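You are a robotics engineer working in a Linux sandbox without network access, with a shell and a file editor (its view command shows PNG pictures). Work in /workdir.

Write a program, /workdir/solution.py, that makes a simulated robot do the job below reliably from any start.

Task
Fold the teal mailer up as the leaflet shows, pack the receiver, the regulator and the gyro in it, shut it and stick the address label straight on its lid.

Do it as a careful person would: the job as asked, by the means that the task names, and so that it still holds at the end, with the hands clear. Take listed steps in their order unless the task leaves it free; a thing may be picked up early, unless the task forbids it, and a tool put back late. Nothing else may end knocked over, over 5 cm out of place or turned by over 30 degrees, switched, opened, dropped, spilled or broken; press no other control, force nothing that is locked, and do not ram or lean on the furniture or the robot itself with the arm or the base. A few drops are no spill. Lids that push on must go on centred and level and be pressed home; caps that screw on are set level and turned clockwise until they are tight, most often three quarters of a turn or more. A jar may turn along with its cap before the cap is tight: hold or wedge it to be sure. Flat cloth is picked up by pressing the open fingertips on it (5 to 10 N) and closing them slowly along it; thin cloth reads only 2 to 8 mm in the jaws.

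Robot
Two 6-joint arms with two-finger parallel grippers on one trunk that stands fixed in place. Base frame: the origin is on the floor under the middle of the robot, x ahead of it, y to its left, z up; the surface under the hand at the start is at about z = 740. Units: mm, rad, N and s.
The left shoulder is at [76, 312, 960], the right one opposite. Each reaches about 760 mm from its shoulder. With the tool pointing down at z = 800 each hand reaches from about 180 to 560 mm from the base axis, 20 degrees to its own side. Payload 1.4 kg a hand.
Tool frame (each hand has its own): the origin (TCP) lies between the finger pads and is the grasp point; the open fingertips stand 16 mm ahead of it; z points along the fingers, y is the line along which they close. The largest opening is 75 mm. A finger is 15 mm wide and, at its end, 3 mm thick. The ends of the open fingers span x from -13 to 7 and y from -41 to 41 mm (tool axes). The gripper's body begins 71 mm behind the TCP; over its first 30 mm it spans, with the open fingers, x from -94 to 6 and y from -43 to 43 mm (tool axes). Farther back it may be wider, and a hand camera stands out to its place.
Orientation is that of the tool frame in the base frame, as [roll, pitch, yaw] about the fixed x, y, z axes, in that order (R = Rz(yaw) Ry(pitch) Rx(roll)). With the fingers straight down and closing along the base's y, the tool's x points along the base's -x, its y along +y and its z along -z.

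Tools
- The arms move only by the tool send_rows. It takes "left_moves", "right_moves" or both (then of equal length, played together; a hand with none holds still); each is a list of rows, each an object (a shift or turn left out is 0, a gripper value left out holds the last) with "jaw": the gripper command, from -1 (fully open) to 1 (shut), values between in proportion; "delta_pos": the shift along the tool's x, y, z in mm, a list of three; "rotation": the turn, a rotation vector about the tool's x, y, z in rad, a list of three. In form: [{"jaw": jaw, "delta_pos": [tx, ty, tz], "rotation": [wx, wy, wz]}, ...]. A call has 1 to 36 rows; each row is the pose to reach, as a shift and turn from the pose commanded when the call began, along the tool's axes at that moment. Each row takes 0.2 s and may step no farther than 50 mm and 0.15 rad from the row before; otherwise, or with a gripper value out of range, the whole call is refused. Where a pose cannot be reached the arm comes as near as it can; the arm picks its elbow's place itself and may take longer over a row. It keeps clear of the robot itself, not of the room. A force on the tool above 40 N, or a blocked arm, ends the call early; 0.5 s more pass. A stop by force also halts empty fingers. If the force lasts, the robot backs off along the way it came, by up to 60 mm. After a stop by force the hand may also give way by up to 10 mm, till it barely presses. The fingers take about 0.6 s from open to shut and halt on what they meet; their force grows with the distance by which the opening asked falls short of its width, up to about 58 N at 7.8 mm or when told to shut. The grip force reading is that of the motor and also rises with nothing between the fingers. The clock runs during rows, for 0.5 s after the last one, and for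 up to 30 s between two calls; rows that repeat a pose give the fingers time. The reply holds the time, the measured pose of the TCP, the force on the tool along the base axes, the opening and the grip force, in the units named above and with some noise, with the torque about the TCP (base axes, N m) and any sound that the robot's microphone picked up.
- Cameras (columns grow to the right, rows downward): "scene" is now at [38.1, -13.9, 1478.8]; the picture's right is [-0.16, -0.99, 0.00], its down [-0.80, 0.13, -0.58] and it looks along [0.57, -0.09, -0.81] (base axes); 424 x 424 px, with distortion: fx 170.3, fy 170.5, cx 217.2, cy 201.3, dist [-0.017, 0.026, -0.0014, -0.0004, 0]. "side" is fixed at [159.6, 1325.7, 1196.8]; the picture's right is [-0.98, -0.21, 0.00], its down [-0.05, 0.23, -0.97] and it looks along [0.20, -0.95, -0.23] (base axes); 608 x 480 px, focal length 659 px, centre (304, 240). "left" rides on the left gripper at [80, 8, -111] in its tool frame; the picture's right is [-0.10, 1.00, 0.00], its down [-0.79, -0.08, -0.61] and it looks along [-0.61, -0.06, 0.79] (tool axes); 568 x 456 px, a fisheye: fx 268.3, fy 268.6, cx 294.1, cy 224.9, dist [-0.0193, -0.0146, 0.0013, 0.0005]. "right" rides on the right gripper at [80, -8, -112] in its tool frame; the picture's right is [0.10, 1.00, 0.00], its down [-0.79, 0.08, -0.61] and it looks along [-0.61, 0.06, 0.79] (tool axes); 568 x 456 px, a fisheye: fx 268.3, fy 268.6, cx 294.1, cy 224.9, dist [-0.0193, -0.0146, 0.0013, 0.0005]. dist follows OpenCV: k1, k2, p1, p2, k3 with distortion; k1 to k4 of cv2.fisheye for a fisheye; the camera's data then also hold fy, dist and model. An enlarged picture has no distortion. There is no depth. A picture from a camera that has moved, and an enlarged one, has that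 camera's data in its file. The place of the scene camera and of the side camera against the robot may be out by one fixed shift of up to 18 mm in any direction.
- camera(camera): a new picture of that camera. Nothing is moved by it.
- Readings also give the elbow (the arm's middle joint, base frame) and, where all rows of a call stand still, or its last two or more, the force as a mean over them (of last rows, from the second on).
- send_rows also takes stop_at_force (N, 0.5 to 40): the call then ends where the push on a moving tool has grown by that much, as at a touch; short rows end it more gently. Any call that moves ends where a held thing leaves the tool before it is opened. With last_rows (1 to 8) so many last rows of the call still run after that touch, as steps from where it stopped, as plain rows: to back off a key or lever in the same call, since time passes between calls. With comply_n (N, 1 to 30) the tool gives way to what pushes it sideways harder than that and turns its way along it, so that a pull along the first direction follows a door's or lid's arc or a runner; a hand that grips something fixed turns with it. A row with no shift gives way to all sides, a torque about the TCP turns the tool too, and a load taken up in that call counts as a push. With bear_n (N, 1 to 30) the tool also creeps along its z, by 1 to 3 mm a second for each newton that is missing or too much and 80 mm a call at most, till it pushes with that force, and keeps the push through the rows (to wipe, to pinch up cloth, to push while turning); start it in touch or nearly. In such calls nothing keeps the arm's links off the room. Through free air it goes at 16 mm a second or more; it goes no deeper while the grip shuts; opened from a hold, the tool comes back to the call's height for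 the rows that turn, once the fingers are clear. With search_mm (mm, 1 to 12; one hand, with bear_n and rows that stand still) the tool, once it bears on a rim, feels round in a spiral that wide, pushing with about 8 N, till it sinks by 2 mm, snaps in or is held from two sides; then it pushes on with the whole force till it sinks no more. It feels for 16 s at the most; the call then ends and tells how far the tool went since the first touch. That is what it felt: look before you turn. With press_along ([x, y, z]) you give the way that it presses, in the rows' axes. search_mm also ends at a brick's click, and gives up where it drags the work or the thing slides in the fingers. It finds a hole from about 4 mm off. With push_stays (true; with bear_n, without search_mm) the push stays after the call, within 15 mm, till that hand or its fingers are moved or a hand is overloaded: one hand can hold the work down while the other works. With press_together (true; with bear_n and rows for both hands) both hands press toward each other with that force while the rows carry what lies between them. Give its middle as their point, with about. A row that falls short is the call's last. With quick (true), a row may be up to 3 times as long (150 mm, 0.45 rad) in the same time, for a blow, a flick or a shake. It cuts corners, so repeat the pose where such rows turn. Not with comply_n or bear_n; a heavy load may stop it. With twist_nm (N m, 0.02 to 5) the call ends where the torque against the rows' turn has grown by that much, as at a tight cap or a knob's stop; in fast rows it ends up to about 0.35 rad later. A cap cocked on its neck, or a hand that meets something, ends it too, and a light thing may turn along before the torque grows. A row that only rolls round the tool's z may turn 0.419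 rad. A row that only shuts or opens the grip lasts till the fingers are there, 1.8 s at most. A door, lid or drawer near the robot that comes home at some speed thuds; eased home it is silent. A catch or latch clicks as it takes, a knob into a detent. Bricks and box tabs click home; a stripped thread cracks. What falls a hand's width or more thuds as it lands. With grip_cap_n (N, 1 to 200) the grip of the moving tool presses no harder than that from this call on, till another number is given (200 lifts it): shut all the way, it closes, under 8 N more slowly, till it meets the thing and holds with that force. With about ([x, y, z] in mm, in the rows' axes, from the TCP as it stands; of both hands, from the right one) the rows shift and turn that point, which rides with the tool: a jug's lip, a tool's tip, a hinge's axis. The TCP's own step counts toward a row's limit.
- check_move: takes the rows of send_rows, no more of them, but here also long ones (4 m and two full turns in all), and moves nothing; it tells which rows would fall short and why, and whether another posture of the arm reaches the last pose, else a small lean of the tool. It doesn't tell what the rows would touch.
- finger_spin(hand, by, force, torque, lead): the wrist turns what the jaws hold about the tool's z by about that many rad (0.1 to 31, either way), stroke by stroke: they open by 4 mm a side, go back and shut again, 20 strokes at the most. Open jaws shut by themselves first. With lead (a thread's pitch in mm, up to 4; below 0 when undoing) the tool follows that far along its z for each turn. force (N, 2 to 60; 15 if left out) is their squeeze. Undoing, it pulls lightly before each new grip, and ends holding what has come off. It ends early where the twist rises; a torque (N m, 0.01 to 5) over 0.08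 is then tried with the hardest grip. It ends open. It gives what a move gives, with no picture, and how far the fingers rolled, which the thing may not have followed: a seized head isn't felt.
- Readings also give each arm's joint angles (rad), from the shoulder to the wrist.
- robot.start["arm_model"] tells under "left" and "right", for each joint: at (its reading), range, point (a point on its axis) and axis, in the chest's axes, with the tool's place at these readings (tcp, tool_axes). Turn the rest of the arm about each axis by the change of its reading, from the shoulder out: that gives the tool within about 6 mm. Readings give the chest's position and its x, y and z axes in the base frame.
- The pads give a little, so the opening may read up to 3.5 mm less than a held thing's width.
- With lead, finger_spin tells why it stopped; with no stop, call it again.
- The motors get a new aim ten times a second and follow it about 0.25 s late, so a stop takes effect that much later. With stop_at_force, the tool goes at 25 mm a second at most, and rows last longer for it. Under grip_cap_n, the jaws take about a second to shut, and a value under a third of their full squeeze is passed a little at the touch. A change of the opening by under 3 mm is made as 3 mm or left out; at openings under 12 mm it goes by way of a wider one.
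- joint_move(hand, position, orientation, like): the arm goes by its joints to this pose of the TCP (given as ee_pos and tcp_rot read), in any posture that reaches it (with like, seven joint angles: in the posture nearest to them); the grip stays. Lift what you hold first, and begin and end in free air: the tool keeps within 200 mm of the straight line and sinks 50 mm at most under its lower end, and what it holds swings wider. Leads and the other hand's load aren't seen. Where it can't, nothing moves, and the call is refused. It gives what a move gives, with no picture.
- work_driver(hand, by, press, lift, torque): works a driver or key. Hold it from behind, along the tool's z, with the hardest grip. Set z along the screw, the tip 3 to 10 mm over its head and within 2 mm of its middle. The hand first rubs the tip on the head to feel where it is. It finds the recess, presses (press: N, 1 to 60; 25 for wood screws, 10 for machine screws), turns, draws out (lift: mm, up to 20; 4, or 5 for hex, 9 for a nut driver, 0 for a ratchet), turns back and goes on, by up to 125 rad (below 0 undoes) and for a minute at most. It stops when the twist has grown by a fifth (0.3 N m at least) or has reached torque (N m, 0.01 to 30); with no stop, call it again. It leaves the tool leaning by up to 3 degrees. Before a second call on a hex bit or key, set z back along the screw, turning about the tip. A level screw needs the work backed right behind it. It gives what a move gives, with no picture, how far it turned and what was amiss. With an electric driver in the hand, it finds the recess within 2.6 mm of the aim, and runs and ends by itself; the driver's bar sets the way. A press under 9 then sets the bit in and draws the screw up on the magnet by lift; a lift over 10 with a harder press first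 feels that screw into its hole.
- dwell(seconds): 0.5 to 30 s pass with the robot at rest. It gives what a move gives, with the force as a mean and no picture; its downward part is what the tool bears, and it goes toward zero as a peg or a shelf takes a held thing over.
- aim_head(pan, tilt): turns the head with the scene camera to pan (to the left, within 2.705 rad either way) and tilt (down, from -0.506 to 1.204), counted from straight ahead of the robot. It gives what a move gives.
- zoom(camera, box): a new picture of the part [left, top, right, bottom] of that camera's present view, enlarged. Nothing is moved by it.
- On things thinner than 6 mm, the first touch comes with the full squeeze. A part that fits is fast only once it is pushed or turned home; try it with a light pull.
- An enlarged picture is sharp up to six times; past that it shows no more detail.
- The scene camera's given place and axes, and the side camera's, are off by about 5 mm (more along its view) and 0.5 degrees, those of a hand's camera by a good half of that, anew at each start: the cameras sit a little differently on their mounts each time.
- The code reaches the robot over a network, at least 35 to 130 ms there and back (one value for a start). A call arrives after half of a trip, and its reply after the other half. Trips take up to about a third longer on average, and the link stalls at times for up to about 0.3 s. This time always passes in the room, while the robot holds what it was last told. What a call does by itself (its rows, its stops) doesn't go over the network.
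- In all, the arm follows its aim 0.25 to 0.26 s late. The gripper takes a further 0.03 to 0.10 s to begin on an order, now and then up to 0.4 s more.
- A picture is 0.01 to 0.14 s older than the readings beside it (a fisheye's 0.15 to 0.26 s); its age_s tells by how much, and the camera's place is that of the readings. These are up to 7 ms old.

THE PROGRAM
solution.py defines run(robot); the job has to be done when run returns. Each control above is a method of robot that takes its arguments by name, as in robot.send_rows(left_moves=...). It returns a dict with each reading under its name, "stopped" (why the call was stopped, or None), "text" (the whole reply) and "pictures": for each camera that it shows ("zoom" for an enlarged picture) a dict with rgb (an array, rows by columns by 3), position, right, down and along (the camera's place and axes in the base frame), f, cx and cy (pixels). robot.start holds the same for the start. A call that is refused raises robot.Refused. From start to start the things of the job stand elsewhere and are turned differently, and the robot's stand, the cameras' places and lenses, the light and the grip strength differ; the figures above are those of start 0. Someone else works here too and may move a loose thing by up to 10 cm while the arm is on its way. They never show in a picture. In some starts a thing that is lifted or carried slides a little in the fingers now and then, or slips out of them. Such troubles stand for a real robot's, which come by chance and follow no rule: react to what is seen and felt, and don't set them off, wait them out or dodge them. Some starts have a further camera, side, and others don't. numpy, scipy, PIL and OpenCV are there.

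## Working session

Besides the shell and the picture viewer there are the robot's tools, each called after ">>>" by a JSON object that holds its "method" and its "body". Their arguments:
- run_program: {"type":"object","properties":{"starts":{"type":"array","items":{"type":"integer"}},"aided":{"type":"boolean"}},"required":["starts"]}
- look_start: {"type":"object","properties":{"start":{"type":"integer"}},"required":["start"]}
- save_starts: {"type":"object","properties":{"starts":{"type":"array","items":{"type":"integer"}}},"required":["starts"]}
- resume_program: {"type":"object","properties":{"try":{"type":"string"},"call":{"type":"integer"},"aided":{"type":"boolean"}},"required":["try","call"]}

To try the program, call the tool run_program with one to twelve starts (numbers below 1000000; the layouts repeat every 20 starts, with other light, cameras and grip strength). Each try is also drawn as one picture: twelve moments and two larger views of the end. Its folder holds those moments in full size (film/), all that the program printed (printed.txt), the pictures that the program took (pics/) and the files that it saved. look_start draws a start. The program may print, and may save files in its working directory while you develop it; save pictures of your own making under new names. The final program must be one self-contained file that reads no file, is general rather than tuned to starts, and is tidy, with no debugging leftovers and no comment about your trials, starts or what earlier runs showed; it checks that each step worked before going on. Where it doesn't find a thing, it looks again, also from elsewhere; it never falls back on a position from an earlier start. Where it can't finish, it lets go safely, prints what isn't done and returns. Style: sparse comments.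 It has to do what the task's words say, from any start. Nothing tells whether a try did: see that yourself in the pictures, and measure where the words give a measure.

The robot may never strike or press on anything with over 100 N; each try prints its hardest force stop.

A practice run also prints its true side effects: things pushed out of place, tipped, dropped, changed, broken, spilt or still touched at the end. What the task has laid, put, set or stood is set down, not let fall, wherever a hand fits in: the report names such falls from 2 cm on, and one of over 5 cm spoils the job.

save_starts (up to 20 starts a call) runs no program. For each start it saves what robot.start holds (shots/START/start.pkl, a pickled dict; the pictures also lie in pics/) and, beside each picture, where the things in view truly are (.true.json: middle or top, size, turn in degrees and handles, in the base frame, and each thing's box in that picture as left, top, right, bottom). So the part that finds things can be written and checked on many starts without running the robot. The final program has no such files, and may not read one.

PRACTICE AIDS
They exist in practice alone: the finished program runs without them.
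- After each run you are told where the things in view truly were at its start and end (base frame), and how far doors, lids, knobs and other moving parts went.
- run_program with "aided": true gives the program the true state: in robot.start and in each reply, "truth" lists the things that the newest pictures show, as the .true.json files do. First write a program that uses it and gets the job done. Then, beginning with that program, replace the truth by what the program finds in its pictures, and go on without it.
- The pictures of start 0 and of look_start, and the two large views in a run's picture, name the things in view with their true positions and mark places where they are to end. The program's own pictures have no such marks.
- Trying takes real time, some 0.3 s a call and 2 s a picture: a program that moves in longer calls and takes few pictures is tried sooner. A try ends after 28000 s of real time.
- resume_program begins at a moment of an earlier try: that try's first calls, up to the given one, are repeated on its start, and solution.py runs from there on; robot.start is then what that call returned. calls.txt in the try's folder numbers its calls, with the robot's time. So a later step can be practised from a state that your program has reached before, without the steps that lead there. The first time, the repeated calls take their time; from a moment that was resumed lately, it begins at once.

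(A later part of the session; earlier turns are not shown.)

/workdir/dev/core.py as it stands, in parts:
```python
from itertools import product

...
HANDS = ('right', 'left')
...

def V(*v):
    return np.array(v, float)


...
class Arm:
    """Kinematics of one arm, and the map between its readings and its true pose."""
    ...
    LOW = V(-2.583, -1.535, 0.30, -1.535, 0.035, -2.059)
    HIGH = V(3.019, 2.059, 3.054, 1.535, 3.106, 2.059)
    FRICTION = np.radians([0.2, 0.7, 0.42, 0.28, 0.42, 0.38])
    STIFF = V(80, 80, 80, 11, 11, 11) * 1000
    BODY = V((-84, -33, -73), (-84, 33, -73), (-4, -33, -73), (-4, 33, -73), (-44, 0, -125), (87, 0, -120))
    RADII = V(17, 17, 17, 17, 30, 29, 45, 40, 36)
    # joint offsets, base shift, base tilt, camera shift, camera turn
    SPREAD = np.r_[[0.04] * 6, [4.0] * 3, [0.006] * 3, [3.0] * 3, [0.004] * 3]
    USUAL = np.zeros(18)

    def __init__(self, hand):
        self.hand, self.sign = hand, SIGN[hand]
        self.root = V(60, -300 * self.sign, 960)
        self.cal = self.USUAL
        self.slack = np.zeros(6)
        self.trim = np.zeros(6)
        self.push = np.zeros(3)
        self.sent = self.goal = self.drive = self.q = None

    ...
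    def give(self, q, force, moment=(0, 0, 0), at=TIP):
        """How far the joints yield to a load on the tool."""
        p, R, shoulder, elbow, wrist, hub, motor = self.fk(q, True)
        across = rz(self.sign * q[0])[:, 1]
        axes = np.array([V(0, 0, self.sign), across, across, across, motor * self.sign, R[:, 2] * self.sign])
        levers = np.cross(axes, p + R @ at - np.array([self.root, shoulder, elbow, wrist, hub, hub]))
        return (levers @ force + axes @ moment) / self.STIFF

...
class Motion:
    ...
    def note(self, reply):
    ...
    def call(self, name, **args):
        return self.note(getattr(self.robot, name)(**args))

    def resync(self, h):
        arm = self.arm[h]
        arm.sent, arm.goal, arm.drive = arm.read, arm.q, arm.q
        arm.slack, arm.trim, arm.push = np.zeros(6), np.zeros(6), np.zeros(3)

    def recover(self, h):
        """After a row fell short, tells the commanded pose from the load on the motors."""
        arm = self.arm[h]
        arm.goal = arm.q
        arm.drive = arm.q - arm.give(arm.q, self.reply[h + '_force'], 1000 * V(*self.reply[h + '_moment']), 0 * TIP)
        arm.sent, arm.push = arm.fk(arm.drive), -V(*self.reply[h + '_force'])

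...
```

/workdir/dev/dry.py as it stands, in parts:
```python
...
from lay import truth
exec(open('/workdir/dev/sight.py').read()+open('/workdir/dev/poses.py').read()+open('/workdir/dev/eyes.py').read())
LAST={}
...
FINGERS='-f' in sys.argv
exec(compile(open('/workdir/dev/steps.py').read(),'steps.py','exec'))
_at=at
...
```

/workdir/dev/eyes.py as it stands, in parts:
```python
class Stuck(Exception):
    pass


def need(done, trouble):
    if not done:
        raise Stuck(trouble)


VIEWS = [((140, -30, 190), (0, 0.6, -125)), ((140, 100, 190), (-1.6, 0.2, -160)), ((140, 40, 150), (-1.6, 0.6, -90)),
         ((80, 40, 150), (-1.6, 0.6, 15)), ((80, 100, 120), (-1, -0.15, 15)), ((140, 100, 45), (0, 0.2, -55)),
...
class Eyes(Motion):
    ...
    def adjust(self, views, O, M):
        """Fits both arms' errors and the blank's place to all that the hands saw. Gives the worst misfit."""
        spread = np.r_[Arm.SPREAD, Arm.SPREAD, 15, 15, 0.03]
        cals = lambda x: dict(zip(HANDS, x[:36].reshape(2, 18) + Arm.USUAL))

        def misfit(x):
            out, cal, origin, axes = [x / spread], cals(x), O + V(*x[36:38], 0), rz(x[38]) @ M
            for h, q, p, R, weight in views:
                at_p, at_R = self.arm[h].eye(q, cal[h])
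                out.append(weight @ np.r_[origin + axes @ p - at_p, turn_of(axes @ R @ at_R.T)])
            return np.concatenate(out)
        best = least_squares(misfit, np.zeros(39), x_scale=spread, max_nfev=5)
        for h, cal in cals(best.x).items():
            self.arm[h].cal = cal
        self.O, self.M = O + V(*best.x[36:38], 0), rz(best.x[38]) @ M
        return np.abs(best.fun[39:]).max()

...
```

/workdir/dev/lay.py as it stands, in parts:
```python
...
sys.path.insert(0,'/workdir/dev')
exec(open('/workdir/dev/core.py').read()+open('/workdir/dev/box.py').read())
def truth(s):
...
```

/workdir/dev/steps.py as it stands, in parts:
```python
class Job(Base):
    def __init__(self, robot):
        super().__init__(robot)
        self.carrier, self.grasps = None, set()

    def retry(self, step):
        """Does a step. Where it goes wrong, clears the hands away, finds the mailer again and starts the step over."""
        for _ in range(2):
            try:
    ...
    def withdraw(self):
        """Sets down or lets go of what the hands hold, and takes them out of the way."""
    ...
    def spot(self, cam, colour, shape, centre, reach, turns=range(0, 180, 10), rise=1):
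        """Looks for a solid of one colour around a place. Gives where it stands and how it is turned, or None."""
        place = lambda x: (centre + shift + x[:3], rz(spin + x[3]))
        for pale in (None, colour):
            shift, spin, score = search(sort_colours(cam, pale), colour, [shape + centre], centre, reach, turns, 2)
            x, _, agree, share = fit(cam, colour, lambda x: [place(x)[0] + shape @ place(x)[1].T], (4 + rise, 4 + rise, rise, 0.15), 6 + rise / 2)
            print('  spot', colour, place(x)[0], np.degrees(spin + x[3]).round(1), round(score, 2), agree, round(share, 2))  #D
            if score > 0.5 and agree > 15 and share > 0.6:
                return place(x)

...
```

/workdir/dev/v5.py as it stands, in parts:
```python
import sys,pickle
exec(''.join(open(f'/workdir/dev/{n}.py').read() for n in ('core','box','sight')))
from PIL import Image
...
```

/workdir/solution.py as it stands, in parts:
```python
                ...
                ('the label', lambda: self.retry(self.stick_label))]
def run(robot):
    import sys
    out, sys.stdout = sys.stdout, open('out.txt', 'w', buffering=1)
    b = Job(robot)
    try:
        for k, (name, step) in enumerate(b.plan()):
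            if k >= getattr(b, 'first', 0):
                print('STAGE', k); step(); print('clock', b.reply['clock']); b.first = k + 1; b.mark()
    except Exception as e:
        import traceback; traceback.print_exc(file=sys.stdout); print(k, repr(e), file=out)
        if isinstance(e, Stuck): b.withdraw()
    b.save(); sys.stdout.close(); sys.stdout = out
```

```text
truly, at the start (base frame, mm): teal mailer middle [394.0, 142.0, 741.0], turned -101.0 degrees; receiver middle [649.0, 411.0, 752.0], turned -37.0 degrees; teal mailer inside top [398.0, 141.0, 743.0], turned -101.0 degrees; regulator middle [607.0, 350.0, 753.0], turned -30.0 degrees; gyro middle [691.0, 473.0, 752.0], turned -28.0 degrees; address label middle [433.0, -299.0, 815.0], turned -89.0 degrees; teal mailer left front ear middle [332.0, 272.0, 741.0], turned to -0.0 degrees (shut 90.0, open 0.0); teal mailer right front ear middle [286.0, 46.0, 741.0], turned to -0.0 degrees (shut 90.0, open 0.0); teal mailer right wall top middle [362.0, -15.0, 741.0], turned to 0.0 degrees (shut 90.0, open 0.0); teal mailer right inner wall middle [355.0, -49.0, 741.0], turned to 0.0 degrees (shut 90.0, open 0.0); teal mailer right outer wall middle [369.0, 19.0, 741.0], turned to -0.0 degrees (shut 90.0, open 0.0); teal mailer front wall middle [308.0, 159.0, 741.0], turned to 0.0 degrees (shut 90.0, open 0.0); teal mailer left outer wall middle [419.0, 264.0, 741.0], turned to -0.0 degrees (shut 90.0, open 0.0); teal mailer left wall top middle [426.0, 298.0, 741.0], turned to 0.0 degrees (shut 90.0, open 0.0); teal mailer left inner wall middle [433.0, 332.0, 741.0], turned to 0.0 degrees (shut 90.0, open 0.0); teal mailer right back ear middle [456.0, 12.0, 741.0], turned to 0.0 degrees (shut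 90.0, open 0.0)
truly, at the end (base frame, mm): teal mailer middle [365.0, 44.0, 741.0], turned -90.0 degrees; receiver middle [353.0, 44.0, 751.0], turned -1.0 degrees; teal mailer inside top [369.0, 44.0, 743.0], turned -90.0 degrees; regulator middle [357.0, 91.0, 752.0], turned -1.0 degrees; gyro middle [352.0, -4.0, 751.0], turned -1.0 degrees; address label middle [365.0, 31.0, 804.0], turned -92.0 degrees; label feeder middle [481.0, -298.0, 777.0], turned -89.0 degrees; teal mailer left wall top middle [365.0, 134.0, 804.0], turned to 93.0 degrees (shut 90.0, open 0.0); teal mailer left front ear middle [333.0, 134.0, 772.0], turned to 90.0 degrees (shut 90.0, open 0.0); teal mailer left outer wall middle [365.0, 137.0, 773.0], turned to 89.6 degrees (shut 90.0, open 0.0); teal mailer left inner wall middle [365.0, 130.0, 773.0], turned to 86.4 degrees (shut 90.0, open 0.0); teal mailer left lid wing middle [366.0, 123.0, 779.0], turned to 98.0 degrees (shut 90.0, open 0.0); teal mailer left back ear middle [396.0, 134.0, 771.0], turned to 89.5 degrees (shut 90.0, open 0.0); sunscreen middle [365.0, 685.0, 781.0], turned -100.0 degrees; teal mailer right wall top middle [366.0, -46.0, 804.0], turned to 92.4 degrees (shut 90.0, open 0.0); teal mailer right front ear middle [334.0, -47.0, 772.0], turned to 89.5 degrees (shut 90.0, open 0.0)
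truly, parts that move: teal mailer left front ear turns from 90 (shut) to 0 (open) degrees: -0 at the start, -4.3 to 170 on the way, 90 at the end; teal mailer right front ear turns from 90 (shut) to 0 (open) degrees: -0 at the start, -4.3 to 171.2 on the way, 89.5 at the end; teal mailer right wall top turns from 90 (shut) to 0 (open) degrees: 0 at the start, 0 to 98.1 on the way, 92.4 at the end; teal mailer right inner wall turns from 90 (shut) to 0 (open) degrees: 0 at the start, 0 to 109.5 on the way, 86.9 at the end; teal mailer right outer wall turns from 90 (shut) to 0 (open) degrees: -0 at the start, -0 to 90.6 on the way, 89.6 at the end; teal mailer front wall turns from 90 (shut) to 0 (open) degrees: 0 at the start, 0 to 136.9 on the way, 89.4 at the end; teal mailer left outer wall turns from 90 (shut) to 0 (open) degrees: -0 at the start, -0.3 to 90.7 on the way, 89.6 at the end; teal mailer left wall top turns from 90 (shut) to 0 (open) degrees: 0 at the start, -0.4 to 96.6 on the way, 93 at the end

start 52: the program ran to its end; ended at 782 s after 362 calls; force stops 0; side effects: none; picture: runs/112_start52/film.png
truly, at the start (base frame, mm): teal mailer middle [411.0, -11.0, 741.0], turned -71.0 degrees; receiver middle [618.0, 360.0, 752.0], turned -156.0 degrees; teal mailer inside top [415.0, -10.0, 743.0], turned -71.0 degrees; regulator middle [584.0, 427.0, 753.0], turned -149.0 degrees; gyro middle [652.0, 294.0, 752.0], turned -147.0 degrees; address label middle [442.0, -373.0, 815.0], turned -59.0 degrees; sunscreen middle [365.0, 585.0, 781.0], turned -100.0 degrees; label feeder middle [483.0, -348.0, 777.0], turned -59.0 degrees; stopwatch middle [364.0, 666.0, 748.0], turned -75.0 degrees; teal mailer right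 front ear middle [365.0, -147.0, 741.0], turned to -0.0 degrees (shut 90.0, open 0.0); teal mailer right inner wall middle [473.0, -195.0, 741.0], turned to 0.0 degrees (shut 90.0, open 0.0); teal mailer right wall top middle [462.0, -163.0, 741.0], turned to 0.0 degrees (shut 90.0, open 0.0); field tray middle [495.0, 630.0, 755.0], turned 0.0 degrees; teal mailer right outer wall middle [451.0, -129.0, 741.0], turned to -0.0 degrees (shut 90.0, open 0.0); teal mailer front wall middle [328.0, -39.0, 741.0], turned to 0.0 degrees (shut 90.0, open 0.0); teal mailer left inner wall middle [349.0, 173.0, 741.0], turned to 0.0 degrees (shut 90.0, open 0.0)
truly, at the end (base frame, mm): teal mailer middle [361.0, -3.0, 741.0], turned -89.0 degrees; receiver middle [356.0, 1.0, 751.0], turned -179.0 degrees; teal mailer inside top [365.0, -3.0, 743.0], turned -89.0 degrees; regulator middle [354.0, 47.0, 752.0], turned -180.0 degrees; gyro middle [355.0, -50.0, 751.0], turned -180.0 degrees; address label middle [367.0, -4.0, 804.0], turned -91.0 degrees; sunscreen middle [365.0, 585.0, 781.0], turned -100.0 degrees; label feeder middle [483.0, -348.0, 777.0], turned -59.0 degrees; teal mailer right wall top middle [362.0, -93.0, 804.0], turned to 91.9 degrees (shut 90.0, open 0.0); stopwatch middle [364.0, 666.0, 748.0], turned -75.0 degrees; teal mailer right front ear middle [330.0, -93.0, 772.0], turned to 89.5 degrees (shut 90.0, open 0.0); teal mailer left wall top middle [360.0, 87.0, 804.0], turned to 93.0 degrees (shut 90.0, open 0.0); teal mailer right outer wall middle [362.0, -96.0, 773.0], turned to 89.6 degrees (shut 90.0, open 0.0); teal mailer left front ear middle [328.0, 87.0, 772.0], turned to 90.0 degrees (shut 90.0, open 0.0); teal mailer right inner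 wall middle [362.0, -89.0, 773.0], turned to 87.5 degrees (shut 90.0, open 0.0); teal mailer right lid wing middle [363.0, -82.0, 779.0], turned to 97.6 degrees (shut 90.0, open 0.0)
truly, parts that move: teal mailer right front ear turns from 90 (shut) to 0 (open) degrees: -0 at the start, -4.5 to 170.3 on the way, 89.5 at the end; teal mailer right inner wall turns from 90 (shut) to 0 (open) degrees: 0 at the start, 0 to 110.9 on the way, 87.5 at the end; teal mailer right wall top turns from 90 (shut) to 0 (open) degrees: 0 at the start, 0 to 98.1 on the way, 91.9 at the end; teal mailer right outer wall turns from 90 (shut) to 0 (open) degrees: -0 at the start, -0 to 90.6 on the way, 89.6 at the end; teal mailer front wall turns from 90 (shut) to 0 (open) degrees: 0 at the start, -0.1 to 137 on the way, 89.4 at the end; teal mailer left inner wall turns from 90 (shut) to 0 (open) degrees: 0 at the start, 0 to 105.9 on the way, 86.4 at the end; teal mailer left wall top turns from 90 (shut) to 0 (open) degrees: 0 at the start, -0.4 to 97.1 on the way, 93 at the end; teal mailer left outer wall turns from 90 (shut) to 0 (open) degrees: -0 at the start, -0.2 to 90.6 on the way, 89.6 at the end

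start 53: the program ran to its end; ended at 815 s after 363 calls; force stops 0; side effects: none; picture: runs/112_start53/film.png
truly, at the start (base frame, mm): teal mailer middle [349.0, -32.0, 741.0], turned -84.0 degrees; receiver middle [393.0, 412.0, 752.0], turned 109.0 degrees; teal mailer inside top [353.0, -32.0, 743.0], turned -84.0 degrees; regulator middle [462.0, 440.0, 753.0], turned 116.0 degrees; gyro middle [323.0, 383.0, 752.0], turned 118.0 degrees; address label middle [341.0, -354.0, 815.0], turned -115.0 degrees; teal mailer front wall middle [262.0, -41.0, 741.0], turned to 0.0 degrees (shut 90.0, open 0.0); teal mailer right front ear middle [274.0, -155.0, 741.0], turned to -0.0 degrees (shut 90.0, open 0.0); teal mailer left front ear middle [252.0, 73.0, 741.0], turned to -0.0 degrees (shut 90.0, open 0.0); teal mailer right outer wall middle [362.0, -157.0, 741.0], turned to -0.0 degrees (shut 90.0, open 0.0); teal mailer left outer wall middle [337.0, 92.0, 741.0], turned to -0.0 degrees (shut 90.0, open 0.0); teal mailer right wall top middle [365.0, -192.0, 741.0], turned to 0.0 degrees (shut 90.0, open 0.0); teal mailer back wall middle [437.0, -24.0, 741.0], turned to -0.0 degrees (shut 90.0, open 0.0); teal mailer left inner wall middle [330.0, 161.0, 741.0], turned to 0.0 degrees (shut 90.0, open 0.0); teal mailer left wall top middle [334.0, 127.0, 741.0], turned to 0.0 degrees (shut 90.0, open 0.0); teal mailer right back ear middle [447.0, -138.0, 741.0], turned to 0.0 degrees (shut 90.0, open 0.0)
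truly, at the end (base frame, mm): teal mailer middle [384.0, -6.0, 741.0], turned -92.0 degrees; receiver middle [379.0, -4.0, 751.0], turned -1.0 degrees; teal mailer inside top [388.0, -6.0, 743.0], turned -92.0 degrees; regulator middle [377.0, 41.0, 752.0], turned -180.0 degrees; gyro middle [379.0, -54.0, 751.0], turned 177.0 degrees; address label middle [387.0, -13.0, 804.0], turned -94.0 degrees; label feeder middle [385.0, -375.0, 777.0], turned -115.0 degrees; spares tray middle [395.0, 413.0, 746.0], turned 112.0 degrees; sunscreen middle [265.0, 635.0, 781.0], turned -100.0 degrees; teal mailer right wall top middle [381.0, -96.0, 804.0], turned to 92.3 degrees (shut 90.0, open 0.0); teal mailer right front ear middle [349.0, -95.0, 772.0], turned to 89.5 degrees (shut 90.0, open 0.0); teal mailer right outer wall middle [381.0, -99.0, 773.0], turned to 89.6 degrees (shut 90.0, open 0.0); teal mailer right inner wall middle [381.0, -92.0, 773.0], turned to 87.1 degrees (shut 90.0, open 0.0); teal mailer left wall top middle [388.0, 84.0, 804.0], turned to 92.8 degrees (shut 90.0, open 0.0); teal mailer right lid wing middle [383.0, -84.0, 779.0], turned to 98.3 degrees (shut 90.0, open 0.0); stopwatch middle [264.0, 716.0, 748.0], turned -75.0 degrees
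truly, parts that move: teal mailer front wall turns from 90 (shut) to 0 (open) degrees: 0 at the start, 0 to 136.9 on the way, 89.4 at the end; teal mailer right front ear turns from 90 (shut) to 0 (open) degrees: -0 at the start, -4.3 to 168.8 on the way, 89.5 at the end; teal mailer left front ear turns from 90 (shut) to 0 (open) degrees: -0 at the start, -4.3 to 169.2 on the way, 89.9 at the end; teal mailer right outer wall turns from 90 (shut) to 0 (open) degrees: -0 at the start, -0 to 90.6 on the way, 89.6 at the end; teal mailer left outer wall turns from 90 (shut) to 0 (open) degrees: -0 at the start, -0.3 to 90.6 on the way, 89.6 at the end; teal mailer right wall top turns from 90 (shut) to 0 (open) degrees: 0 at the start, 0 to 98.1 on the way, 92.3 at the end; teal mailer back wall turns from 90 (shut) to 0 (open) degrees: -0 at the start, -0 to 147.4 on the way, 91 at the end; teal mailer left inner wall turns from 90 (shut) to 0 (open) degrees: 0 at the start, 0 to 106.4 on the way, 86.5 at the end

start 54: the program ran to its end; ended at 800 s after 351 calls; force stops 0; side effects: none; picture: runs/112_start54/film.png
truly, at the start (base frame, mm): teal mailer middle [374.0, -110.0, 741.0], turned -62.0 degrees; receiver middle [519.0, 252.0, 752.0], turned -121.0 degrees; teal mailer inside top [377.0, -108.0, 743.0], turned -62.0 degrees; regulator middle [453.0, 287.0, 753.0], turned -114.0 degrees; gyro middle [586.0, 217.0, 752.0], turned -112.0 degrees; address label middle [410.0, -433.0, 815.0], turned -81.0 degrees; sunscreen middle [315.0, 535.0, 781.0], turned -100.0 degrees; teal mailer left front ear middle [243.0, -50.0, 741.0], turned to -0.0 degrees (shut 90.0, open 0.0); stopwatch middle [314.0, 616.0, 748.0], turned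 -75.0 degrees; teal mailer front wall middle [296.0, -152.0, 741.0], turned to 0.0 degrees (shut 90.0, open 0.0); teal mailer left outer wall middle [314.0, 0.0, 741.0], turned to -0.0 degrees (shut 90.0, open 0.0); teal mailer left wall top middle [298.0, 31.0, 741.0], turned to 0.0 degrees (shut 90.0, open 0.0); teal mailer left inner wall middle [281.0, 61.0, 741.0], turned to 0.0 degrees (shut 90.0, open 0.0); field tray middle [445.0, 580.0, 755.0], turned 0.0 degrees; teal mailer left back ear middle [395.0, 32.0, 741.0], turned to 0.0 degrees (shut 90.0, open 0.0); teal mailer right front ear middle [352.0, -252.0, 741.0], turned to -0.0 degrees (shut 90.0, open 0.0)
truly, at the end (base frame, mm): teal mailer middle [369.0, -11.0, 741.0], turned -89.0 degrees; receiver middle [365.0, -8.0, 751.0], turned 180.0 degrees; teal mailer inside top [373.0, -10.0, 743.0], turned -89.0 degrees; regulator middle [365.0, 38.0, 752.0], turned -179.0 degrees; gyro middle [362.0, -58.0, 751.0], turned -178.0 degrees; address label middle [373.0, -5.0, 804.0], turned -89.0 degrees; sunscreen middle [315.0, 535.0, 781.0], turned -100.0 degrees; label feeder middle [457.0, -425.0, 777.0], turned -80.0 degrees; stopwatch middle [314.0, 616.0, 748.0], turned -75.0 degrees; field tray middle [445.0, 580.0, 755.0], turned 0.0 degrees; teal mailer right wall top middle [370.0, -101.0, 804.0], turned to 92.8 degrees (shut 90.0, open 0.0); teal mailer right front ear middle [338.0, -101.0, 772.0], turned to 89.5 degrees (shut 90.0, open 0.0); teal mailer left wall top middle [368.0, 80.0, 804.0], turned to 92.9 degrees (shut 90.0, open 0.0); teal mailer right outer wall middle [370.0, -104.0, 773.0], turned to 89.6 degrees (shut 90.0, open 0.0); teal mailer right inner wall middle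 [370.0, -97.0, 773.0], turned to 86.6 degrees (shut 90.0, open 0.0); teal mailer left front ear middle [336.0, 79.0, 772.0], turned to 89.9 degrees (shut 90.0, open 0.0)
truly, parts that move: teal mailer left front ear turns from 90 (shut) to 0 (open) degrees: -0 at the start, -3.5 to 169 on the way, 89.9 at the end; teal mailer front wall turns from 90 (shut) to 0 (open) degrees: 0 at the start, 0 to 136.4 on the way, 89.3 at the end; teal mailer left outer wall turns from 90 (shut) to 0 (open) degrees: -0 at the start, -0.3 to 90.6 on the way, 89.6 at the end; teal mailer left wall top turns from 90 (shut) to 0 (open) degrees: 0 at the start, -0.3 to 98 on the way, 92.9 at the end; teal mailer left inner wall turns from 90 (shut) to 0 (open) degrees: 0 at the start, 0 to 109.6 on the way, 86.5 at the end; teal mailer left back ear turns from 90 (shut) to 0 (open) degrees: 0 at the start, -12.8 to 156.7 on the way, 89.5 at the end; teal mailer right front ear turns from 90 (shut) to 0 (open) degrees: -0 at the start, -3.5 to 170.2 on the way, 89.5 at the end; teal mailer right inner wall turns from 90 (shut) to 0 (open) degrees: 0 at the start, -0.1 to 108.5 on the way, 86.6 at the end

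start 55: the program ran to its end; ended at 759 s after 349 calls; force stops 0; side effects: none; picture: runs/112_start55/film.png
truly, at the start (base frame, mm): teal mailer middle [257.0, -3.0, 741.0], turned -98.0 degrees; receiver middle [355.0, 417.0, 752.0], turned -84.0 degrees; teal mailer inside top [261.0, -3.0, 743.0], turned -98.0 degrees; regulator middle [281.0, 406.0, 753.0], turned -77.0 degrees; gyro middle [430.0, 428.0, 752.0], turned -75.0 degrees; address label middle [252.0, -333.0, 815.0], turned -98.0 degrees; teal mailer back wall middle [344.0, -14.0, 741.0], turned to -0.0 degrees (shut 90.0, open 0.0); teal mailer left inner wall middle [283.0, 190.0, 741.0], turned to 0.0 degrees (shut 90.0, open 0.0); teal mailer front wall middle [170.0, 9.0, 741.0], turned to 0.0 degrees (shut 90.0, open 0.0); teal mailer left wall top middle [278.0, 156.0, 741.0], turned to 0.0 degrees (shut 90.0, open 0.0); teal mailer right outer wall middle [240.0, -127.0, 741.0], turned to -0.0 degrees (shut 90.0, open 0.0); teal mailer right back ear middle [327.0, -128.0, 741.0], turned to 0.0 degrees (shut 90.0, open 0.0); teal mailer left outer wall middle [273.0, 121.0, 741.0], turned to -0.0 degrees (shut 90.0, open 0.0); teal mailer left back ear middle [358.0, 100.0, 741.0], turned to 0.0 degrees (shut 90.0, open 0.0); teal mailer right front ear middle [155.0, -105.0, 741.0], turned to -0.0 degrees (shut 90.0, open 0.0); teal mailer right wall top middle [235.0, -161.0, 741.0], turned to 0.0 degrees (shut 90.0, open 0.0)
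truly, at the end (base frame, mm): teal mailer middle [387.0, 1.0, 741.0], turned -88.0 degrees; receiver middle [382.0, 4.0, 751.0], turned -178.0 degrees; teal mailer inside top [391.0, 1.0, 743.0], turned -88.0 degrees; regulator middle [378.0, 55.0, 752.0], turned -178.0 degrees; gyro middle [378.0, -46.0, 751.0], turned -180.0 degrees; address label middle [383.0, -5.0, 804.0], turned -88.0 degrees; label feeder middle [300.0, -340.0, 777.0], turned -98.0 degrees; spares tray middle [358.0, 420.0, 746.0], turned -82.0 degrees; sunscreen middle [215.0, 635.0, 781.0], turned -100.0 degrees; teal mailer left wall top middle [384.0, 91.0, 804.0], turned to 92.8 degrees (shut 90.0, open 0.0); field tray middle [345.0, 680.0, 755.0], turned 0.0 degrees; teal mailer left front ear middle [352.0, 90.0, 772.0], turned to 89.9 degrees (shut 90.0, open 0.0); teal mailer right wall top middle [390.0, -89.0, 804.0], turned to 92.5 degrees (shut 90.0, open 0.0); teal mailer right front ear middle [359.0, -90.0, 772.0], turned to 89.5 degrees (shut 90.0, open 0.0); teal mailer left outer wall middle [384.0, 95.0, 773.0], turned to 89.6 degrees (shut 90.0, open 0.0); teal mailer left inner wall middle [384.0, 87.0, 773.0], turned to 86.6 degrees (shut 90.0, open 0.0)
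truly, parts that move: teal mailer back wall turns from 90 (shut) to 0 (open) degrees: -0 at the start, -0 to 147.3 on the way, 91 at the end; teal mailer left inner wall turns from 90 (shut) to 0 (open) degrees: 0 at the start, 0 to 108.6 on the way, 86.6 at the end; teal mailer front wall turns from 90 (shut) to 0 (open) degrees: 0 at the start, 0 to 136.3 on the way, 89.4 at the end; teal mailer left wall top turns from 90 (shut) to 0 (open) degrees: 0 at the start, -0.3 to 96 on the way, 92.8 at the end; teal mailer right outer wall turns from 90 (shut) to 0 (open) degrees: -0 at the start, -0 to 90.6 on the way, 89.6 at the end; teal mailer right back ear turns from 90 (shut) to 0 (open) degrees: 0 at the start, -25.7 to 172 on the way, 89.5 at the end; teal mailer left outer wall turns from 90 (shut) to 0 (open) degrees: -0 at the start, -0.2 to 90.7 on the way, 89.6 at the end; teal mailer left back ear turns from 90 (shut) to 0 (open) degrees: 0 at the start, -9.9 to 148.2 on the way, 89.5 at the end

start 56: the program ran to its end; ended at 766 s after 354 calls; force stops 0; side effects: none; picture: runs/112_start56/film.png
truly, at the start (base frame, mm): teal mailer middle [277.0, -100.0, 741.0], turned -113.0 degrees; receiver middle [254.0, 297.0, 752.0], turned 0.0 degrees; teal mailer inside top [280.0, -101.0, 743.0], turned -113.0 degrees; regulator middle [258.0, 222.0, 753.0], turned 7.0 degrees; gyro middle [250.0, 372.0, 752.0], turned 9.0 degrees; address label middle [306.0, -448.0, 815.0], turned -115.0 degrees; teal mailer back wall middle [358.0, -135.0, 741.0], turned to -0.0 degrees (shut 90.0, open 0.0); teal mailer left back ear middle [402.0, -29.0, 741.0], turned to 0.0 degrees (shut 90.0, open 0.0); teal mailer front wall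 middle [196.0, -65.0, 741.0], turned to 0.0 degrees (shut 90.0, open 0.0); teal mailer right back ear middle [311.0, -240.0, 741.0], turned to 0.0 degrees (shut 90.0, open 0.0); spares tray middle [254.0, 297.0, 746.0], turned 3.0 degrees; teal mailer left outer wall middle [326.0, 15.0, 741.0], turned to -0.0 degrees (shut 90.0, open 0.0); teal mailer right outer wall middle [227.0, -215.0, 741.0], turned to -0.0 degrees (shut 90.0, open 0.0); teal mailer lid middle [437.0, -169.0, 741.0], turned to -0.0 degrees (shut 90.0, open 0.0); teal mailer left inner wall middle [354.0, 78.0, 741.0], turned to 0.0 degrees (shut 90.0, open 0.0); teal mailer left wall top middle [340.0, 47.0, 741.0], turned to 0.0 degrees (shut 90.0, open 0.0)
truly, at the end (base frame, mm): teal mailer middle [370.0, -14.0, 741.0], turned -91.0 degrees; receiver middle [366.0, -10.0, 751.0], turned -2.0 degrees; teal mailer inside top [374.0, -14.0, 743.0], turned -91.0 degrees; regulator middle [356.0, 37.0, 752.0], turned -3.0 degrees; gyro middle [361.0, -61.0, 751.0], turned -2.0 degrees; address label middle [374.0, -11.0, 804.0], turned -90.0 degrees; label feeder middle [350.0, -468.0, 777.0], turned -114.0 degrees; sunscreen middle [215.0, 535.0, 781.0], turned -100.0 degrees; spares tray middle [253.0, 297.0, 746.0], turned 3.0 degrees; field tray middle [345.0, 580.0, 755.0], turned 0.0 degrees; stopwatch middle [214.0, 616.0, 748.0], turned -75.0 degrees; teal mailer right wall top middle [368.0, -104.0, 804.0], turned to 92.1 degrees (shut 90.0, open 0.0); teal mailer right front ear middle [336.0, -103.0, 772.0], turned to 89.5 degrees (shut 90.0, open 0.0); teal mailer left wall top middle [372.0, 76.0, 804.0], turned to 92.9 degrees (shut 90.0, open 0.0); teal mailer right outer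 wall middle [368.0, -107.0, 773.0], turned to 89.6 degrees (shut 90.0, open 0.0); teal mailer left front ear middle [341.0, 77.0, 772.0], turned to 89.9 degrees (shut 90.0, open 0.0)
truly, parts that move: teal mailer back wall turns from 90 (shut) to 0 (open) degrees: -0 at the start, -0 to 148.6 on the way, 91 at the end; teal mailer left back ear turns from 90 (shut) to 0 (open) degrees: 0 at the start, -11.9 to 147.3 on the way, 89.5 at the end; teal mailer front wall turns from 90 (shut) to 0 (open) degrees: 0 at the start, 0 to 136.6 on the way, 89.4 at the end; teal mailer right back ear turns from 90 (shut) to 0 (open) degrees: 0 at the start, -28.7 to 169.1 on the way, 89.5 at the end; teal mailer left outer wall turns from 90 (shut) to 0 (open) degrees: -0 at the start, -0.3 to 90.6 on the way, 89.6 at the end; teal mailer right outer wall turns from 90 (shut) to 0 (open) degrees: -0 at the start, -0 to 90.6 on the way, 89.6 at the end; teal mailer lid turns from 90 (shut) to 0 (open) degrees: -0 at the start, -11.4 to 91.4 on the way, 91.4 at the end; teal mailer left inner wall turns from 90 (shut) to 0 (open) degrees: 0 at the start, 0 to 109.3 on the way, 86.5 at the end
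```

```bash
cd /workdir; for s in 40 41 43 44 46 47 49 52 53 54 55 56; do echo "== $s"; cat runs/112_start$s/printed.txt | head -3; grep -E 'RETRY|Traceback|reroll|  ! ' runs/112_start$s/out.txt | grep -v 'heard.*click' | cut -c1-150 | head -8; grep -A1 -E 'dabbed' runs/112_start$s/out.txt | tail -1;  grep '^label' runs/112_start$s/out.txt | sed 's/np.float64//'; done
```

```text
== 40
[302]  ! stopped in row 3 (right hand): the held thing left the tool; the commanded pose is now the measured one
   label [-0.5  7.1 63. ] 0.0 2 [803.0, 806.0]
label ((3.434846739871586), -1, 40, (10, 10), (25, 30))
== 41
[297]  ! stopped in row 5 (right hand): the held thing left the tool; the commanded pose is now the measured one
RETRY the label was missed
   label [ 2.8 -3.2 63. ] -2.0 2 [802.0, 806.0]
label ((3.8689238188355137), -1, 90, (10, 10), (5, 20))
label ((3.988058983049487), -1, 90, (18, 10), (5, 20))
== 43
[236]  ! stopped in row 15 (left hand): the held thing left the tool; the commanded pose is now the measured one
[301]  ! stopped in row 3 (right hand): the held thing left the tool; the commanded pose is now the measured one
   label [ 2.9 -6.1 63. ] -1.0 2 [802.0, 805.0]
label ((2.2777777777777777), -1, 70, (10, 10), (10, 20))
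== 44
   label [ 3.   1.9 63. ] 3.0 2 [802.0, 807.0]
label ((7.849084174304269), 1, 30, (42, 30), (25, 35))
== 46
[319]  ! stopped in row 4 (right hand): the held thing left the tool; the commanded pose is now the measured one
[334]  ! left hand out of reach, approached as far as the arm can: row 32 (row 32: the arm would meet the other arm; short by 8.0 mm and 0.017 rad)
[335]  ! left hand out of reach, approached as far as the arm can: row 1 (row 1: the arm would meet the other arm; short by 29.0 mm and 0.017 rad)
   label [ 1.1 -3.  63. ] -1.0 2 [802.0, 806.0]
label ((10.54900203985864), -1, 90, (10, 30), (5, 20))
== 47
[303]  ! stopped in row 9 (right hand): the held thing left the tool; the commanded pose is now the measured one
   label [ 1.1  3.  63. ] 1.0 2 [802.0, 806.0]
label ((6.826836466387745), -1, 90, (10, 30), (5, 20))
== 49
   label [13. -0. 63.] -2.0 2 [802.0, 806.0]
label ((2.2777777777777777), -1, 70, (10, 10), (10, 20))
== 52
   label [ 1.1  6.  63. ] -2.0 2 [802.0, 806.0]
label ((2.5544913677362597), -1, 70, (10, 10), (10, 20))
== 53
[314]  ! stopped in row 4 (right hand): the held thing left the tool; the commanded pose is now the measured one
   label [ 6.9  3.2 63. ] -2.0 2 [802.0, 806.0]
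label ((2.0755933208332165), -1, 60, (10, 10), (15, 20))
== 54
   label [-5.9  4.1 63. ] 0.0 2 [802.0, 806.0]
label ((7.506373943153824), 1, 10, (18, 20), (25, 35))
== 55
[299]  ! stopped in row 4 (right hand): the held thing left the tool; the commanded pose is now the measured one
   label [ 5.9 -4.2 63. ] 0.0 2 [802.0, 805.0]
label ((4.842760729345613), -1, 90, (18, 20), (5, 20))
== 56
   label [-3.1  3.9 63. ] 1.0 2 [802.0, 806.0]
label ((5.873263591753761), -1, 40, (26, 10), (25, 35))
```

View /workdir/runs/112_start49/film.png

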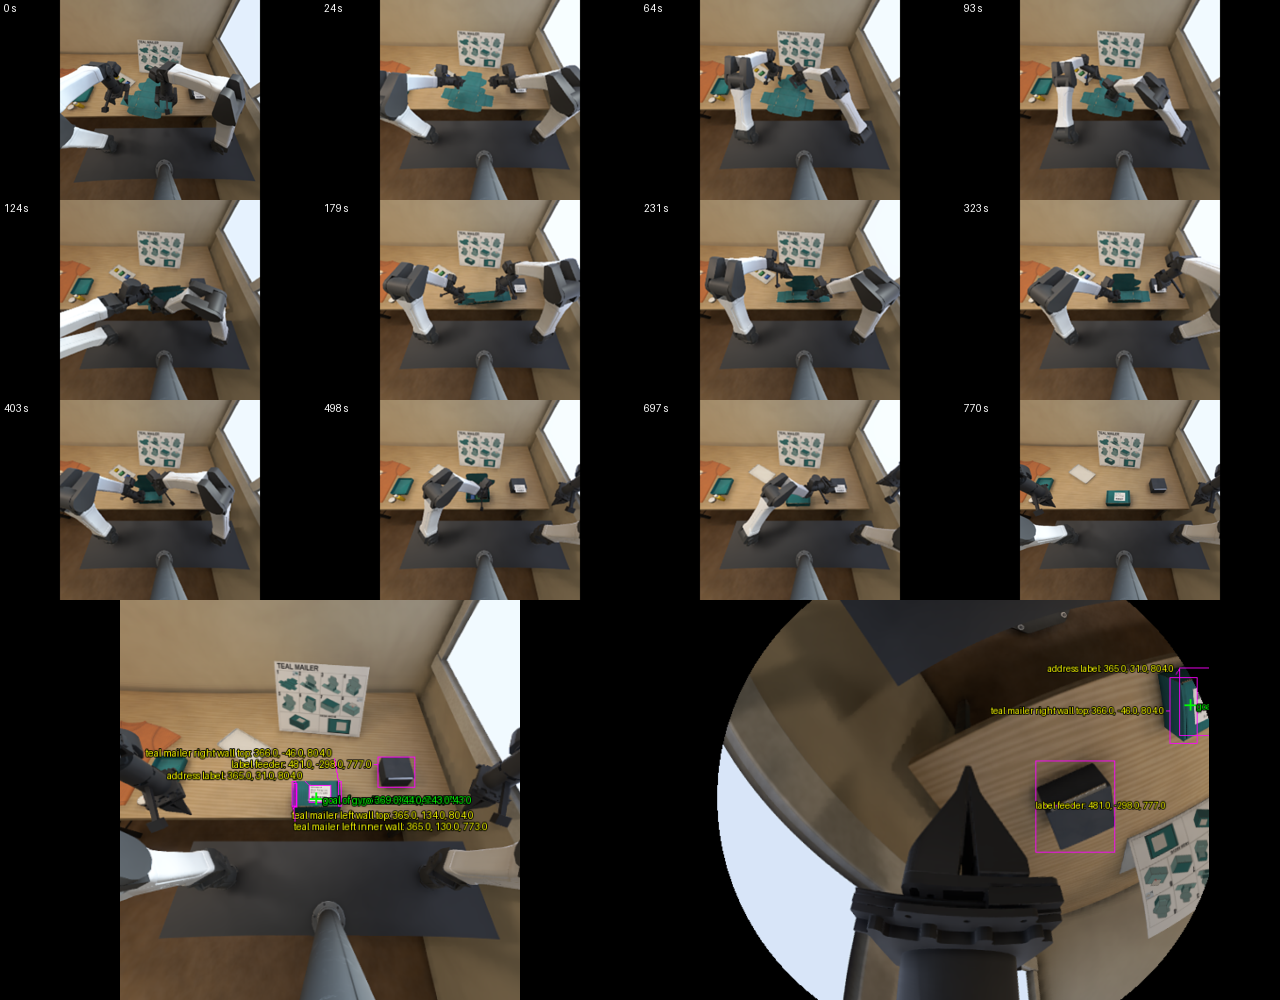

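```bash
cd /workdir; W=190 ./o 112 43 | sed -n '/STAGE 5/,/STAGE 6/p'; W=190 ./o 112 41 | sed -n '/STAGE 9/,$p';  W=190 ./o 112 46 | sed -n '/STAGE 9/,$p'
```

```text
STAGE 5
  spot green [495.8 351.1 742.8] 70.8 0.8 64 0.97
  spot blue [568.  330.1 743.2] 78.0 0.85 60 1.0
  spot yellow [422.8 371.3 743.4] 80.1 0.72 38 0.76
  spot green [498.  355.9 737.3] 71.0 0.74 56 0.95
[197] ('grip', 31)  l 330,104,3 d -1,-1,-2 F -1,0,4 w34 box -2,-9,1 1
  locate near [ 0.2 -0.1] -0.0 {} 226 0.9
[203] down  l 1,-2,9 d -1,1,-2 F 0,-2,8 w34 box -2,-9,1 1
  spot green [391.4  26.6 742.9] -0.4 0.72 47 0.78
  spot blue [569.6 334.6 738.6] 78.0 0.71 57 1.0
[214] ('grip', 31)  l 307,176,4 d -1,-2,-1 F 0,0,3 w32 box -2,-9,1 1
  locate near [0.1 0.1] -0.1 {} 227 0.9
[220] down  l 49,-1,8 d -1,0,-1 F -1,-2,7 w32 box -2,-9,1 1
  spot blue [401.1  74.9 742.4] 0.4 0.66 43 1.0
  spot yellow [424.8 379.  737.2] 80.0 0.75 50 0.91
[231] ('grip', 31)  l 354,30,3 d -2,-1,-1 F 0,0,2 w30 box -1,-9,1 1
  locate near [ 0.  -0.9] 0.2 {} 237 0.9
[236]  ! stopped in row 15 (left hand): the held thing left the tool; the commanded pose is now the measured one
[236] down  l -47,-2,24 d 0,0,0 F 0,0,0 box -2,-9,1 1
  spot yellow [385.4 -34.9 742.9] -1.7 0.7 40 0.66
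  locate near [ 0.1 -0. ] 0.1 {} 234 0.89
clock 501.6
MARK 241
STAGE 6
STAGE 9
  locate near [-0.  -0.1] 0.0 {} 248 1.0
  spot white [325.6 -60.6 805. ] -45.0 -0.21 0 0.0
  spot white [325.6 -60.6 805. ] -45.0 -0.21 0 0.0
  spot white [ 276.4 -339.8  816. ] -98.5 0.92 104 0.94
label ((3.8689238188355137), -1, 90, (10, 10), (5, 20))
  spot white [ 273.  -332.9  826.5] -98.5 0.49 73 0.7
  spot white [ 273.  -332.9  826.5] -98.5 0.49 73 0.7
  spot white [ 324.6 -332.7  831.8] -113.7 0.56 37 0.58
  spot white [ 324.6 -332.7  831.8] -113.7 0.56 37 0.58
truth [278.0, -338.0, 815.0] -98.0
[321] label  l 40,-23,-3 d -10,2,7 F 7,-2,1 r -58,64,207 d -3,-1,-2 F 0,0,0 box -354,55,-84 12 T=88 L=92
   label [ 335.  -122.7   74. ] -11.0 0 [815.0, 816.0]
[323] peeled  l 23,-34,51 d -3,-3,15 F -1,0,-2 r -59,64,207 d -3,-1,-2 F 0,0,0 box -354,55,-84 12 T=88 L=92
   label [ 336.  -122.8   74. ] -11.0 0 [815.0, 816.0]
  spot white [ 275.7 -340.8  817.1] -98.0 0.92 106 0.94
RETRY the label was missed
  locate near [-0.  -0.1] -0.1 {} 240 1.0
  locate near [-0.  0.] 0.0 {} 242 1.0
  spot white [435.8  -6.4 805. ] -45.6 -0.21 1 0.02
  spot white [435.8  -6.4 805. ] -45.6 -0.21 1 0.02
  spot white [ 275.9 -341.3  816.3] -98.0 0.91 104 0.94
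label ((3.988058983049487), -1, 90, (18, 10), (5, 20))
  spot white [ 269.7 -336.9  826.5] -98.1 0.66 88 0.77
truth [278.0, -340.0, 815.0] -98.0
[345] label  l 31,-21,3 d -1,-1,3 F 0,0,1 r -61,70,205 d -3,0,-2 F 0,0,-1 box -351,65,-85 11 T=88 L=92
   label [ 336.  -122.8   79. ] -11.0 0 [815.0, 826.0]
[347] peeled  l 22,-36,54 d -2,0,13 F -1,1,-1 r -61,70,205 d -3,0,-2 F 0,-1,0 box -351,65,-85 11 T=88 L=92
   label [ 338.9 -143.9  110. ] -15.0 32 [826.0, 877.0]
  spot white [ 263.7 -344.   816.2] -143.3 -0.06 7 0.13
  spot white [ 263.7 -344.   816.2] -143.3 -0.06 7 0.13
  locate near [ 0.7 -0. ] -0.3 {} 176 1.0
[355] over  l 24,-26,112 d -4,2,3 F 1,-2,2 r -146,29,148 d -3,1,2 F -1,-1,1 box -2,2,1 -0 L=92 T=88
   label [ 9.8 -4.5 89. ] -3.0 30 [805.0, 855.0]
MARK 355
[357] laid  l 35,-25,73 d -6,0,0 F 0,-1,3 r -146,29,148 d -4,1,2 F 0,-2,-1 box -2,3,1 -0 L=91 T=89
   label [ 3.8 -3.2 69. ] -2.0 2 [803.0, 817.0]
[361] out  l 63,-38,86 d -4,-1,0 F -1,1,-2 w12 r -5,13,64 d 0,-3,1 F 0,0,12 box -2,3,1 -0 L=92 T=88
   label [ 2.8 -3.2 64. ] -2.0 2 [802.0, 808.0]
[369] dabbed  l 226,-36,175 d 4,-4,-5 F 0,1,0 r -150,2,147 d 0,-2,3 F 0,2,-1 box -2,3,1 -0 L=91 T=88
   label [ 2.8 -3.2 63. ] -2.0 2 [802.0, 806.0]
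  locate near [0.7 0.1] -0.4 {} 251 0.99
  spot white [378.   -3.3 807.1] -89.3 0.95 110 1.0
clock 818.3
MARK 372
MARK 372
STAGE 9
  locate near [-0.   0.2] 0.1 {} 250 0.99
  spot white [422.9 -52.9 805. ] -135.0 -0.21 0 0.0
  spot white [422.9 -52.9 805. ] -135.0 -0.21 0 0.0
  spot white [ 311.6 -403.7  815. ] -58.2 0.93 105 0.95
label ((10.54900203985864), -1, 90, (10, 30), (5, 20))
[334]  ! left hand out of reach, approached as far as the arm can: row 32 (row 32: the arm would meet the other arm; short by 8.0 mm and 0.017 rad)
[335]  ! left hand out of reach, approached as far as the arm can: row 1 (row 1: the arm would meet the other arm; short by 29.0 mm and 0.017 rad)
  spot white [ 308.7 -402.8  825. ] -57.1 0.89 104 0.92
truth [318.0, -404.0, 815.0] -58.0
[341] label  l 26,-23,16 d 1,1,-6 F 0,-1,0 r -18,15,207 d 1,-1,-2 F 0,0,-1 box -296,269,-84 -34 T=88 L=91
   label [397.9 -48.1  86. ] 34.0 12 [815.0, 839.0]
[343] peeled  l 15,-35,71 d 2,-1,1 F -2,0,0 r -18,15,207 d 1,-1,-2 F 0,0,-1 box -296,269,-84 -34 T=88 L=91
   label [409.  -53.9 120. ] 32.0 40 [829.0, 893.0]
  spot white [ 309.3 -399.1  814.9] -28.1 -0.1 6 0.12
  spot white [ 309.3 -399.1  814.9] -28.1 -0.1 6 0.12
  locate near [ 0.8 -0.1] -0.5 {} 185 1.0
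[351] over  l 23,-28,111 d -2,3,3 F 0,0,1 r -149,30,148 d -1,1,2 F 0,-2,0 box -1,1,1 1 L=91 T=88
   label [ 7.1 -2.9 91. ] -3.0 32 [806.0, 858.0]
MARK 351
[353] laid  l 33,-29,71 d -3,5,2 F -1,0,2 r -149,30,148 d -1,1,2 F 0,-1,1 box -1,1,1 -0 L=90 T=89
   label [ 3.1 -2.9 69. ] -1.0 2 [803.0, 818.0]
[357] out  l 61,-42,84 d -2,2,2 F 0,2,-2 w12 r -5,7,65 d 0,3,0 F 0,0,12 box -1,1,1 -0 L=91 T=88
   label [ 1.1 -3.  64. ] -1.0 2 [802.0, 808.0]
[365] dabbed  l 229,-38,172 d 1,-2,-2 F 0,1,0 r -150,0,149 d 0,0,1 F 0,0,0 box -1,1,1 -0 L=91
   label [ 1.1 -3.  63. ] -1.0 2 [802.0, 806.0]
  locate near [-1.1  0.4] -0.5 {} 254 0.99
  spot white [367.9  -9.3 807. ] -93.6 0.92 110 1.0
clock 784.9
MARK 368
MARK 368
```

```bash
cd /workdir; python3 - <<'E'
import re
def sub(f,a,b,n=1):
    s=open(f).read(); assert s.count(a)>=1,(f,a); open(f,'w').write(s.replace(a,b) if n==0 else s.replace(a,b,n))
sub('dev/steps.py',"if score > 0.5 and agree > 15 and share > 0.6:","if share > 0.6 and agree > (15 if score > 0.5 else 60):")
sub('dev/core.py',"    USUAL = np.zeros(18)\n","")
sub('dev/core.py',"self.cal = self.USUAL","self.cal = np.zeros(18)")
sub('dev/eyes.py',"x[:36].reshape(2, 18) + Arm.USUAL","x[:36].reshape(2, 18)")
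sub('dev/eyes.py','''class Stuck(Exception):
    pass


def need(done, trouble):
    if not done:
        raise Stuck(trouble)


''','''# ---------------------------------------------------------------- hands and eyes

''')
sub('dev/core.py','''def V(*v):''','''class Stuck(Exception):
    pass


def need(done, trouble):
    if not done:
        raise Stuck(trouble)


def V(*v):''')
sub('dev/core.py','''        return self.note(getattr(self.robot, name)(**args))
''','''        try:
            return self.note(getattr(self.robot, name)(**args))
        except self.robot.Refused as refusal:
            for h in HANDS:
                self.recover(h)
            raise Stuck(f'{name} was refused ({refusal})')
''')
open('dev/final.py','w').write('''

def run(robot):
    job = Job(robot)
    plan = job.plan()
    for k, (_, step) in enumerate(plan):
        try:
            step()
        except Exception as trouble:
            with suppress(Stuck):
                job.withdraw()
            print(f'Stopped: {trouble}. Not done:', ', '.join(name for name, _ in plan[k:]))
            return
    print('The mailer is folded, packed, shut and labelled.')
''')
sub('dev/core.py','from itertools import product','from contextlib import suppress\nfrom itertools import product')
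E
cat > build <<'E'
#!/usr/bin/env python3
import re
head='''"""Folds the teal mailer, packs the three parts, shuts it and sticks the address label on its lid.

The flat blank serves as the target by which both arms and the head's camera are calibrated. After that,
a model of the card is fitted to the pictures before each step, and the hands push with forces set through
the arms' own give. Lengths are in mm, forces in N, and crease angles in degrees.
"""
'''
parts=[open(f'/workdir/dev/{n}.py').read().strip('\n') for n in ('core','box','sight','poses','eyes','steps','final')]
s=head+'\n\n\n'.join(parts)+'\n'
s=s.replace('class Job(Base):','class Job(Eyes):')
s='\n'.join(l for l in s.split('\n') if not l.rstrip().endswith('#D'))
s=re.sub(r'\n{4,}','\n\n\n',s)
open('/workdir/solution.py','w').write(s)
compile(s,'solution.py','exec')
E
chmod +x build; ./build; wc solution.py; awk '{print length}' solution.py | sort -n | awk '{a[int($1/20)*20]++} END{for(k in a) print k, a[k]}' | sort -n; python3 -m pyflakes solution.py 2>&1 | head; grep -n 'print\|self\.st(\|self\.lab\|self\.mark\|self\.T\b' solution.py; grep -n '#' solution.py
```

```text
 1502 10401 76220 solution.py
0 287
20 433
40 237
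60 199
80 163
100 125
120 40
140 16
160 1
200 1
python3.13: No module named pyflakes
1413:        s, heading, take, lay = self.label_grasp(*found)
1468:        s = 1 if self.label_on_lid() else self.lay_label(*self.take_label())
1474:        found = self.label_on_lid()
1500:            print(f'Stopped: {trouble}. Not done:', ', '.join(name for name, _ in plan[k:]))
1502:    print('The mailer is folded, packed, shut and labelled.')
79:# ---------------------------------------------------------------- arms
90:    # joint offsets, base shift, base tilt, camera shift, camera turn
333:# ---------------------------------------------------------------- the mailer
334:# Its frame: the middle of the base on the table, x along it to the right, y toward the lid.
384:# ---------------------------------------------------------------- sight
385:# A solid is a list of prisms, each two matching rings of points. Tints are log(R/G), log(B/G).
460:    if colour == 'teal':  # the card's shaded faces look green, and its cut edges like the table
510:# ---------------------------------------------------------------- the job
511:# Steps are written for the right hand at work and the left one holding; s = -1 mirrors them.
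519:# colour, size and place along the mailer
523:SAG = {1: 2 * UP, -1: 9 * UP}  # how much lower than it reads a hand hangs at the feeder
596:# ---------------------------------------------------------------- hands and eyes
1065:        if s < 0:  # the lid's weight has bent the back wall out, and its ear would be in the way
```

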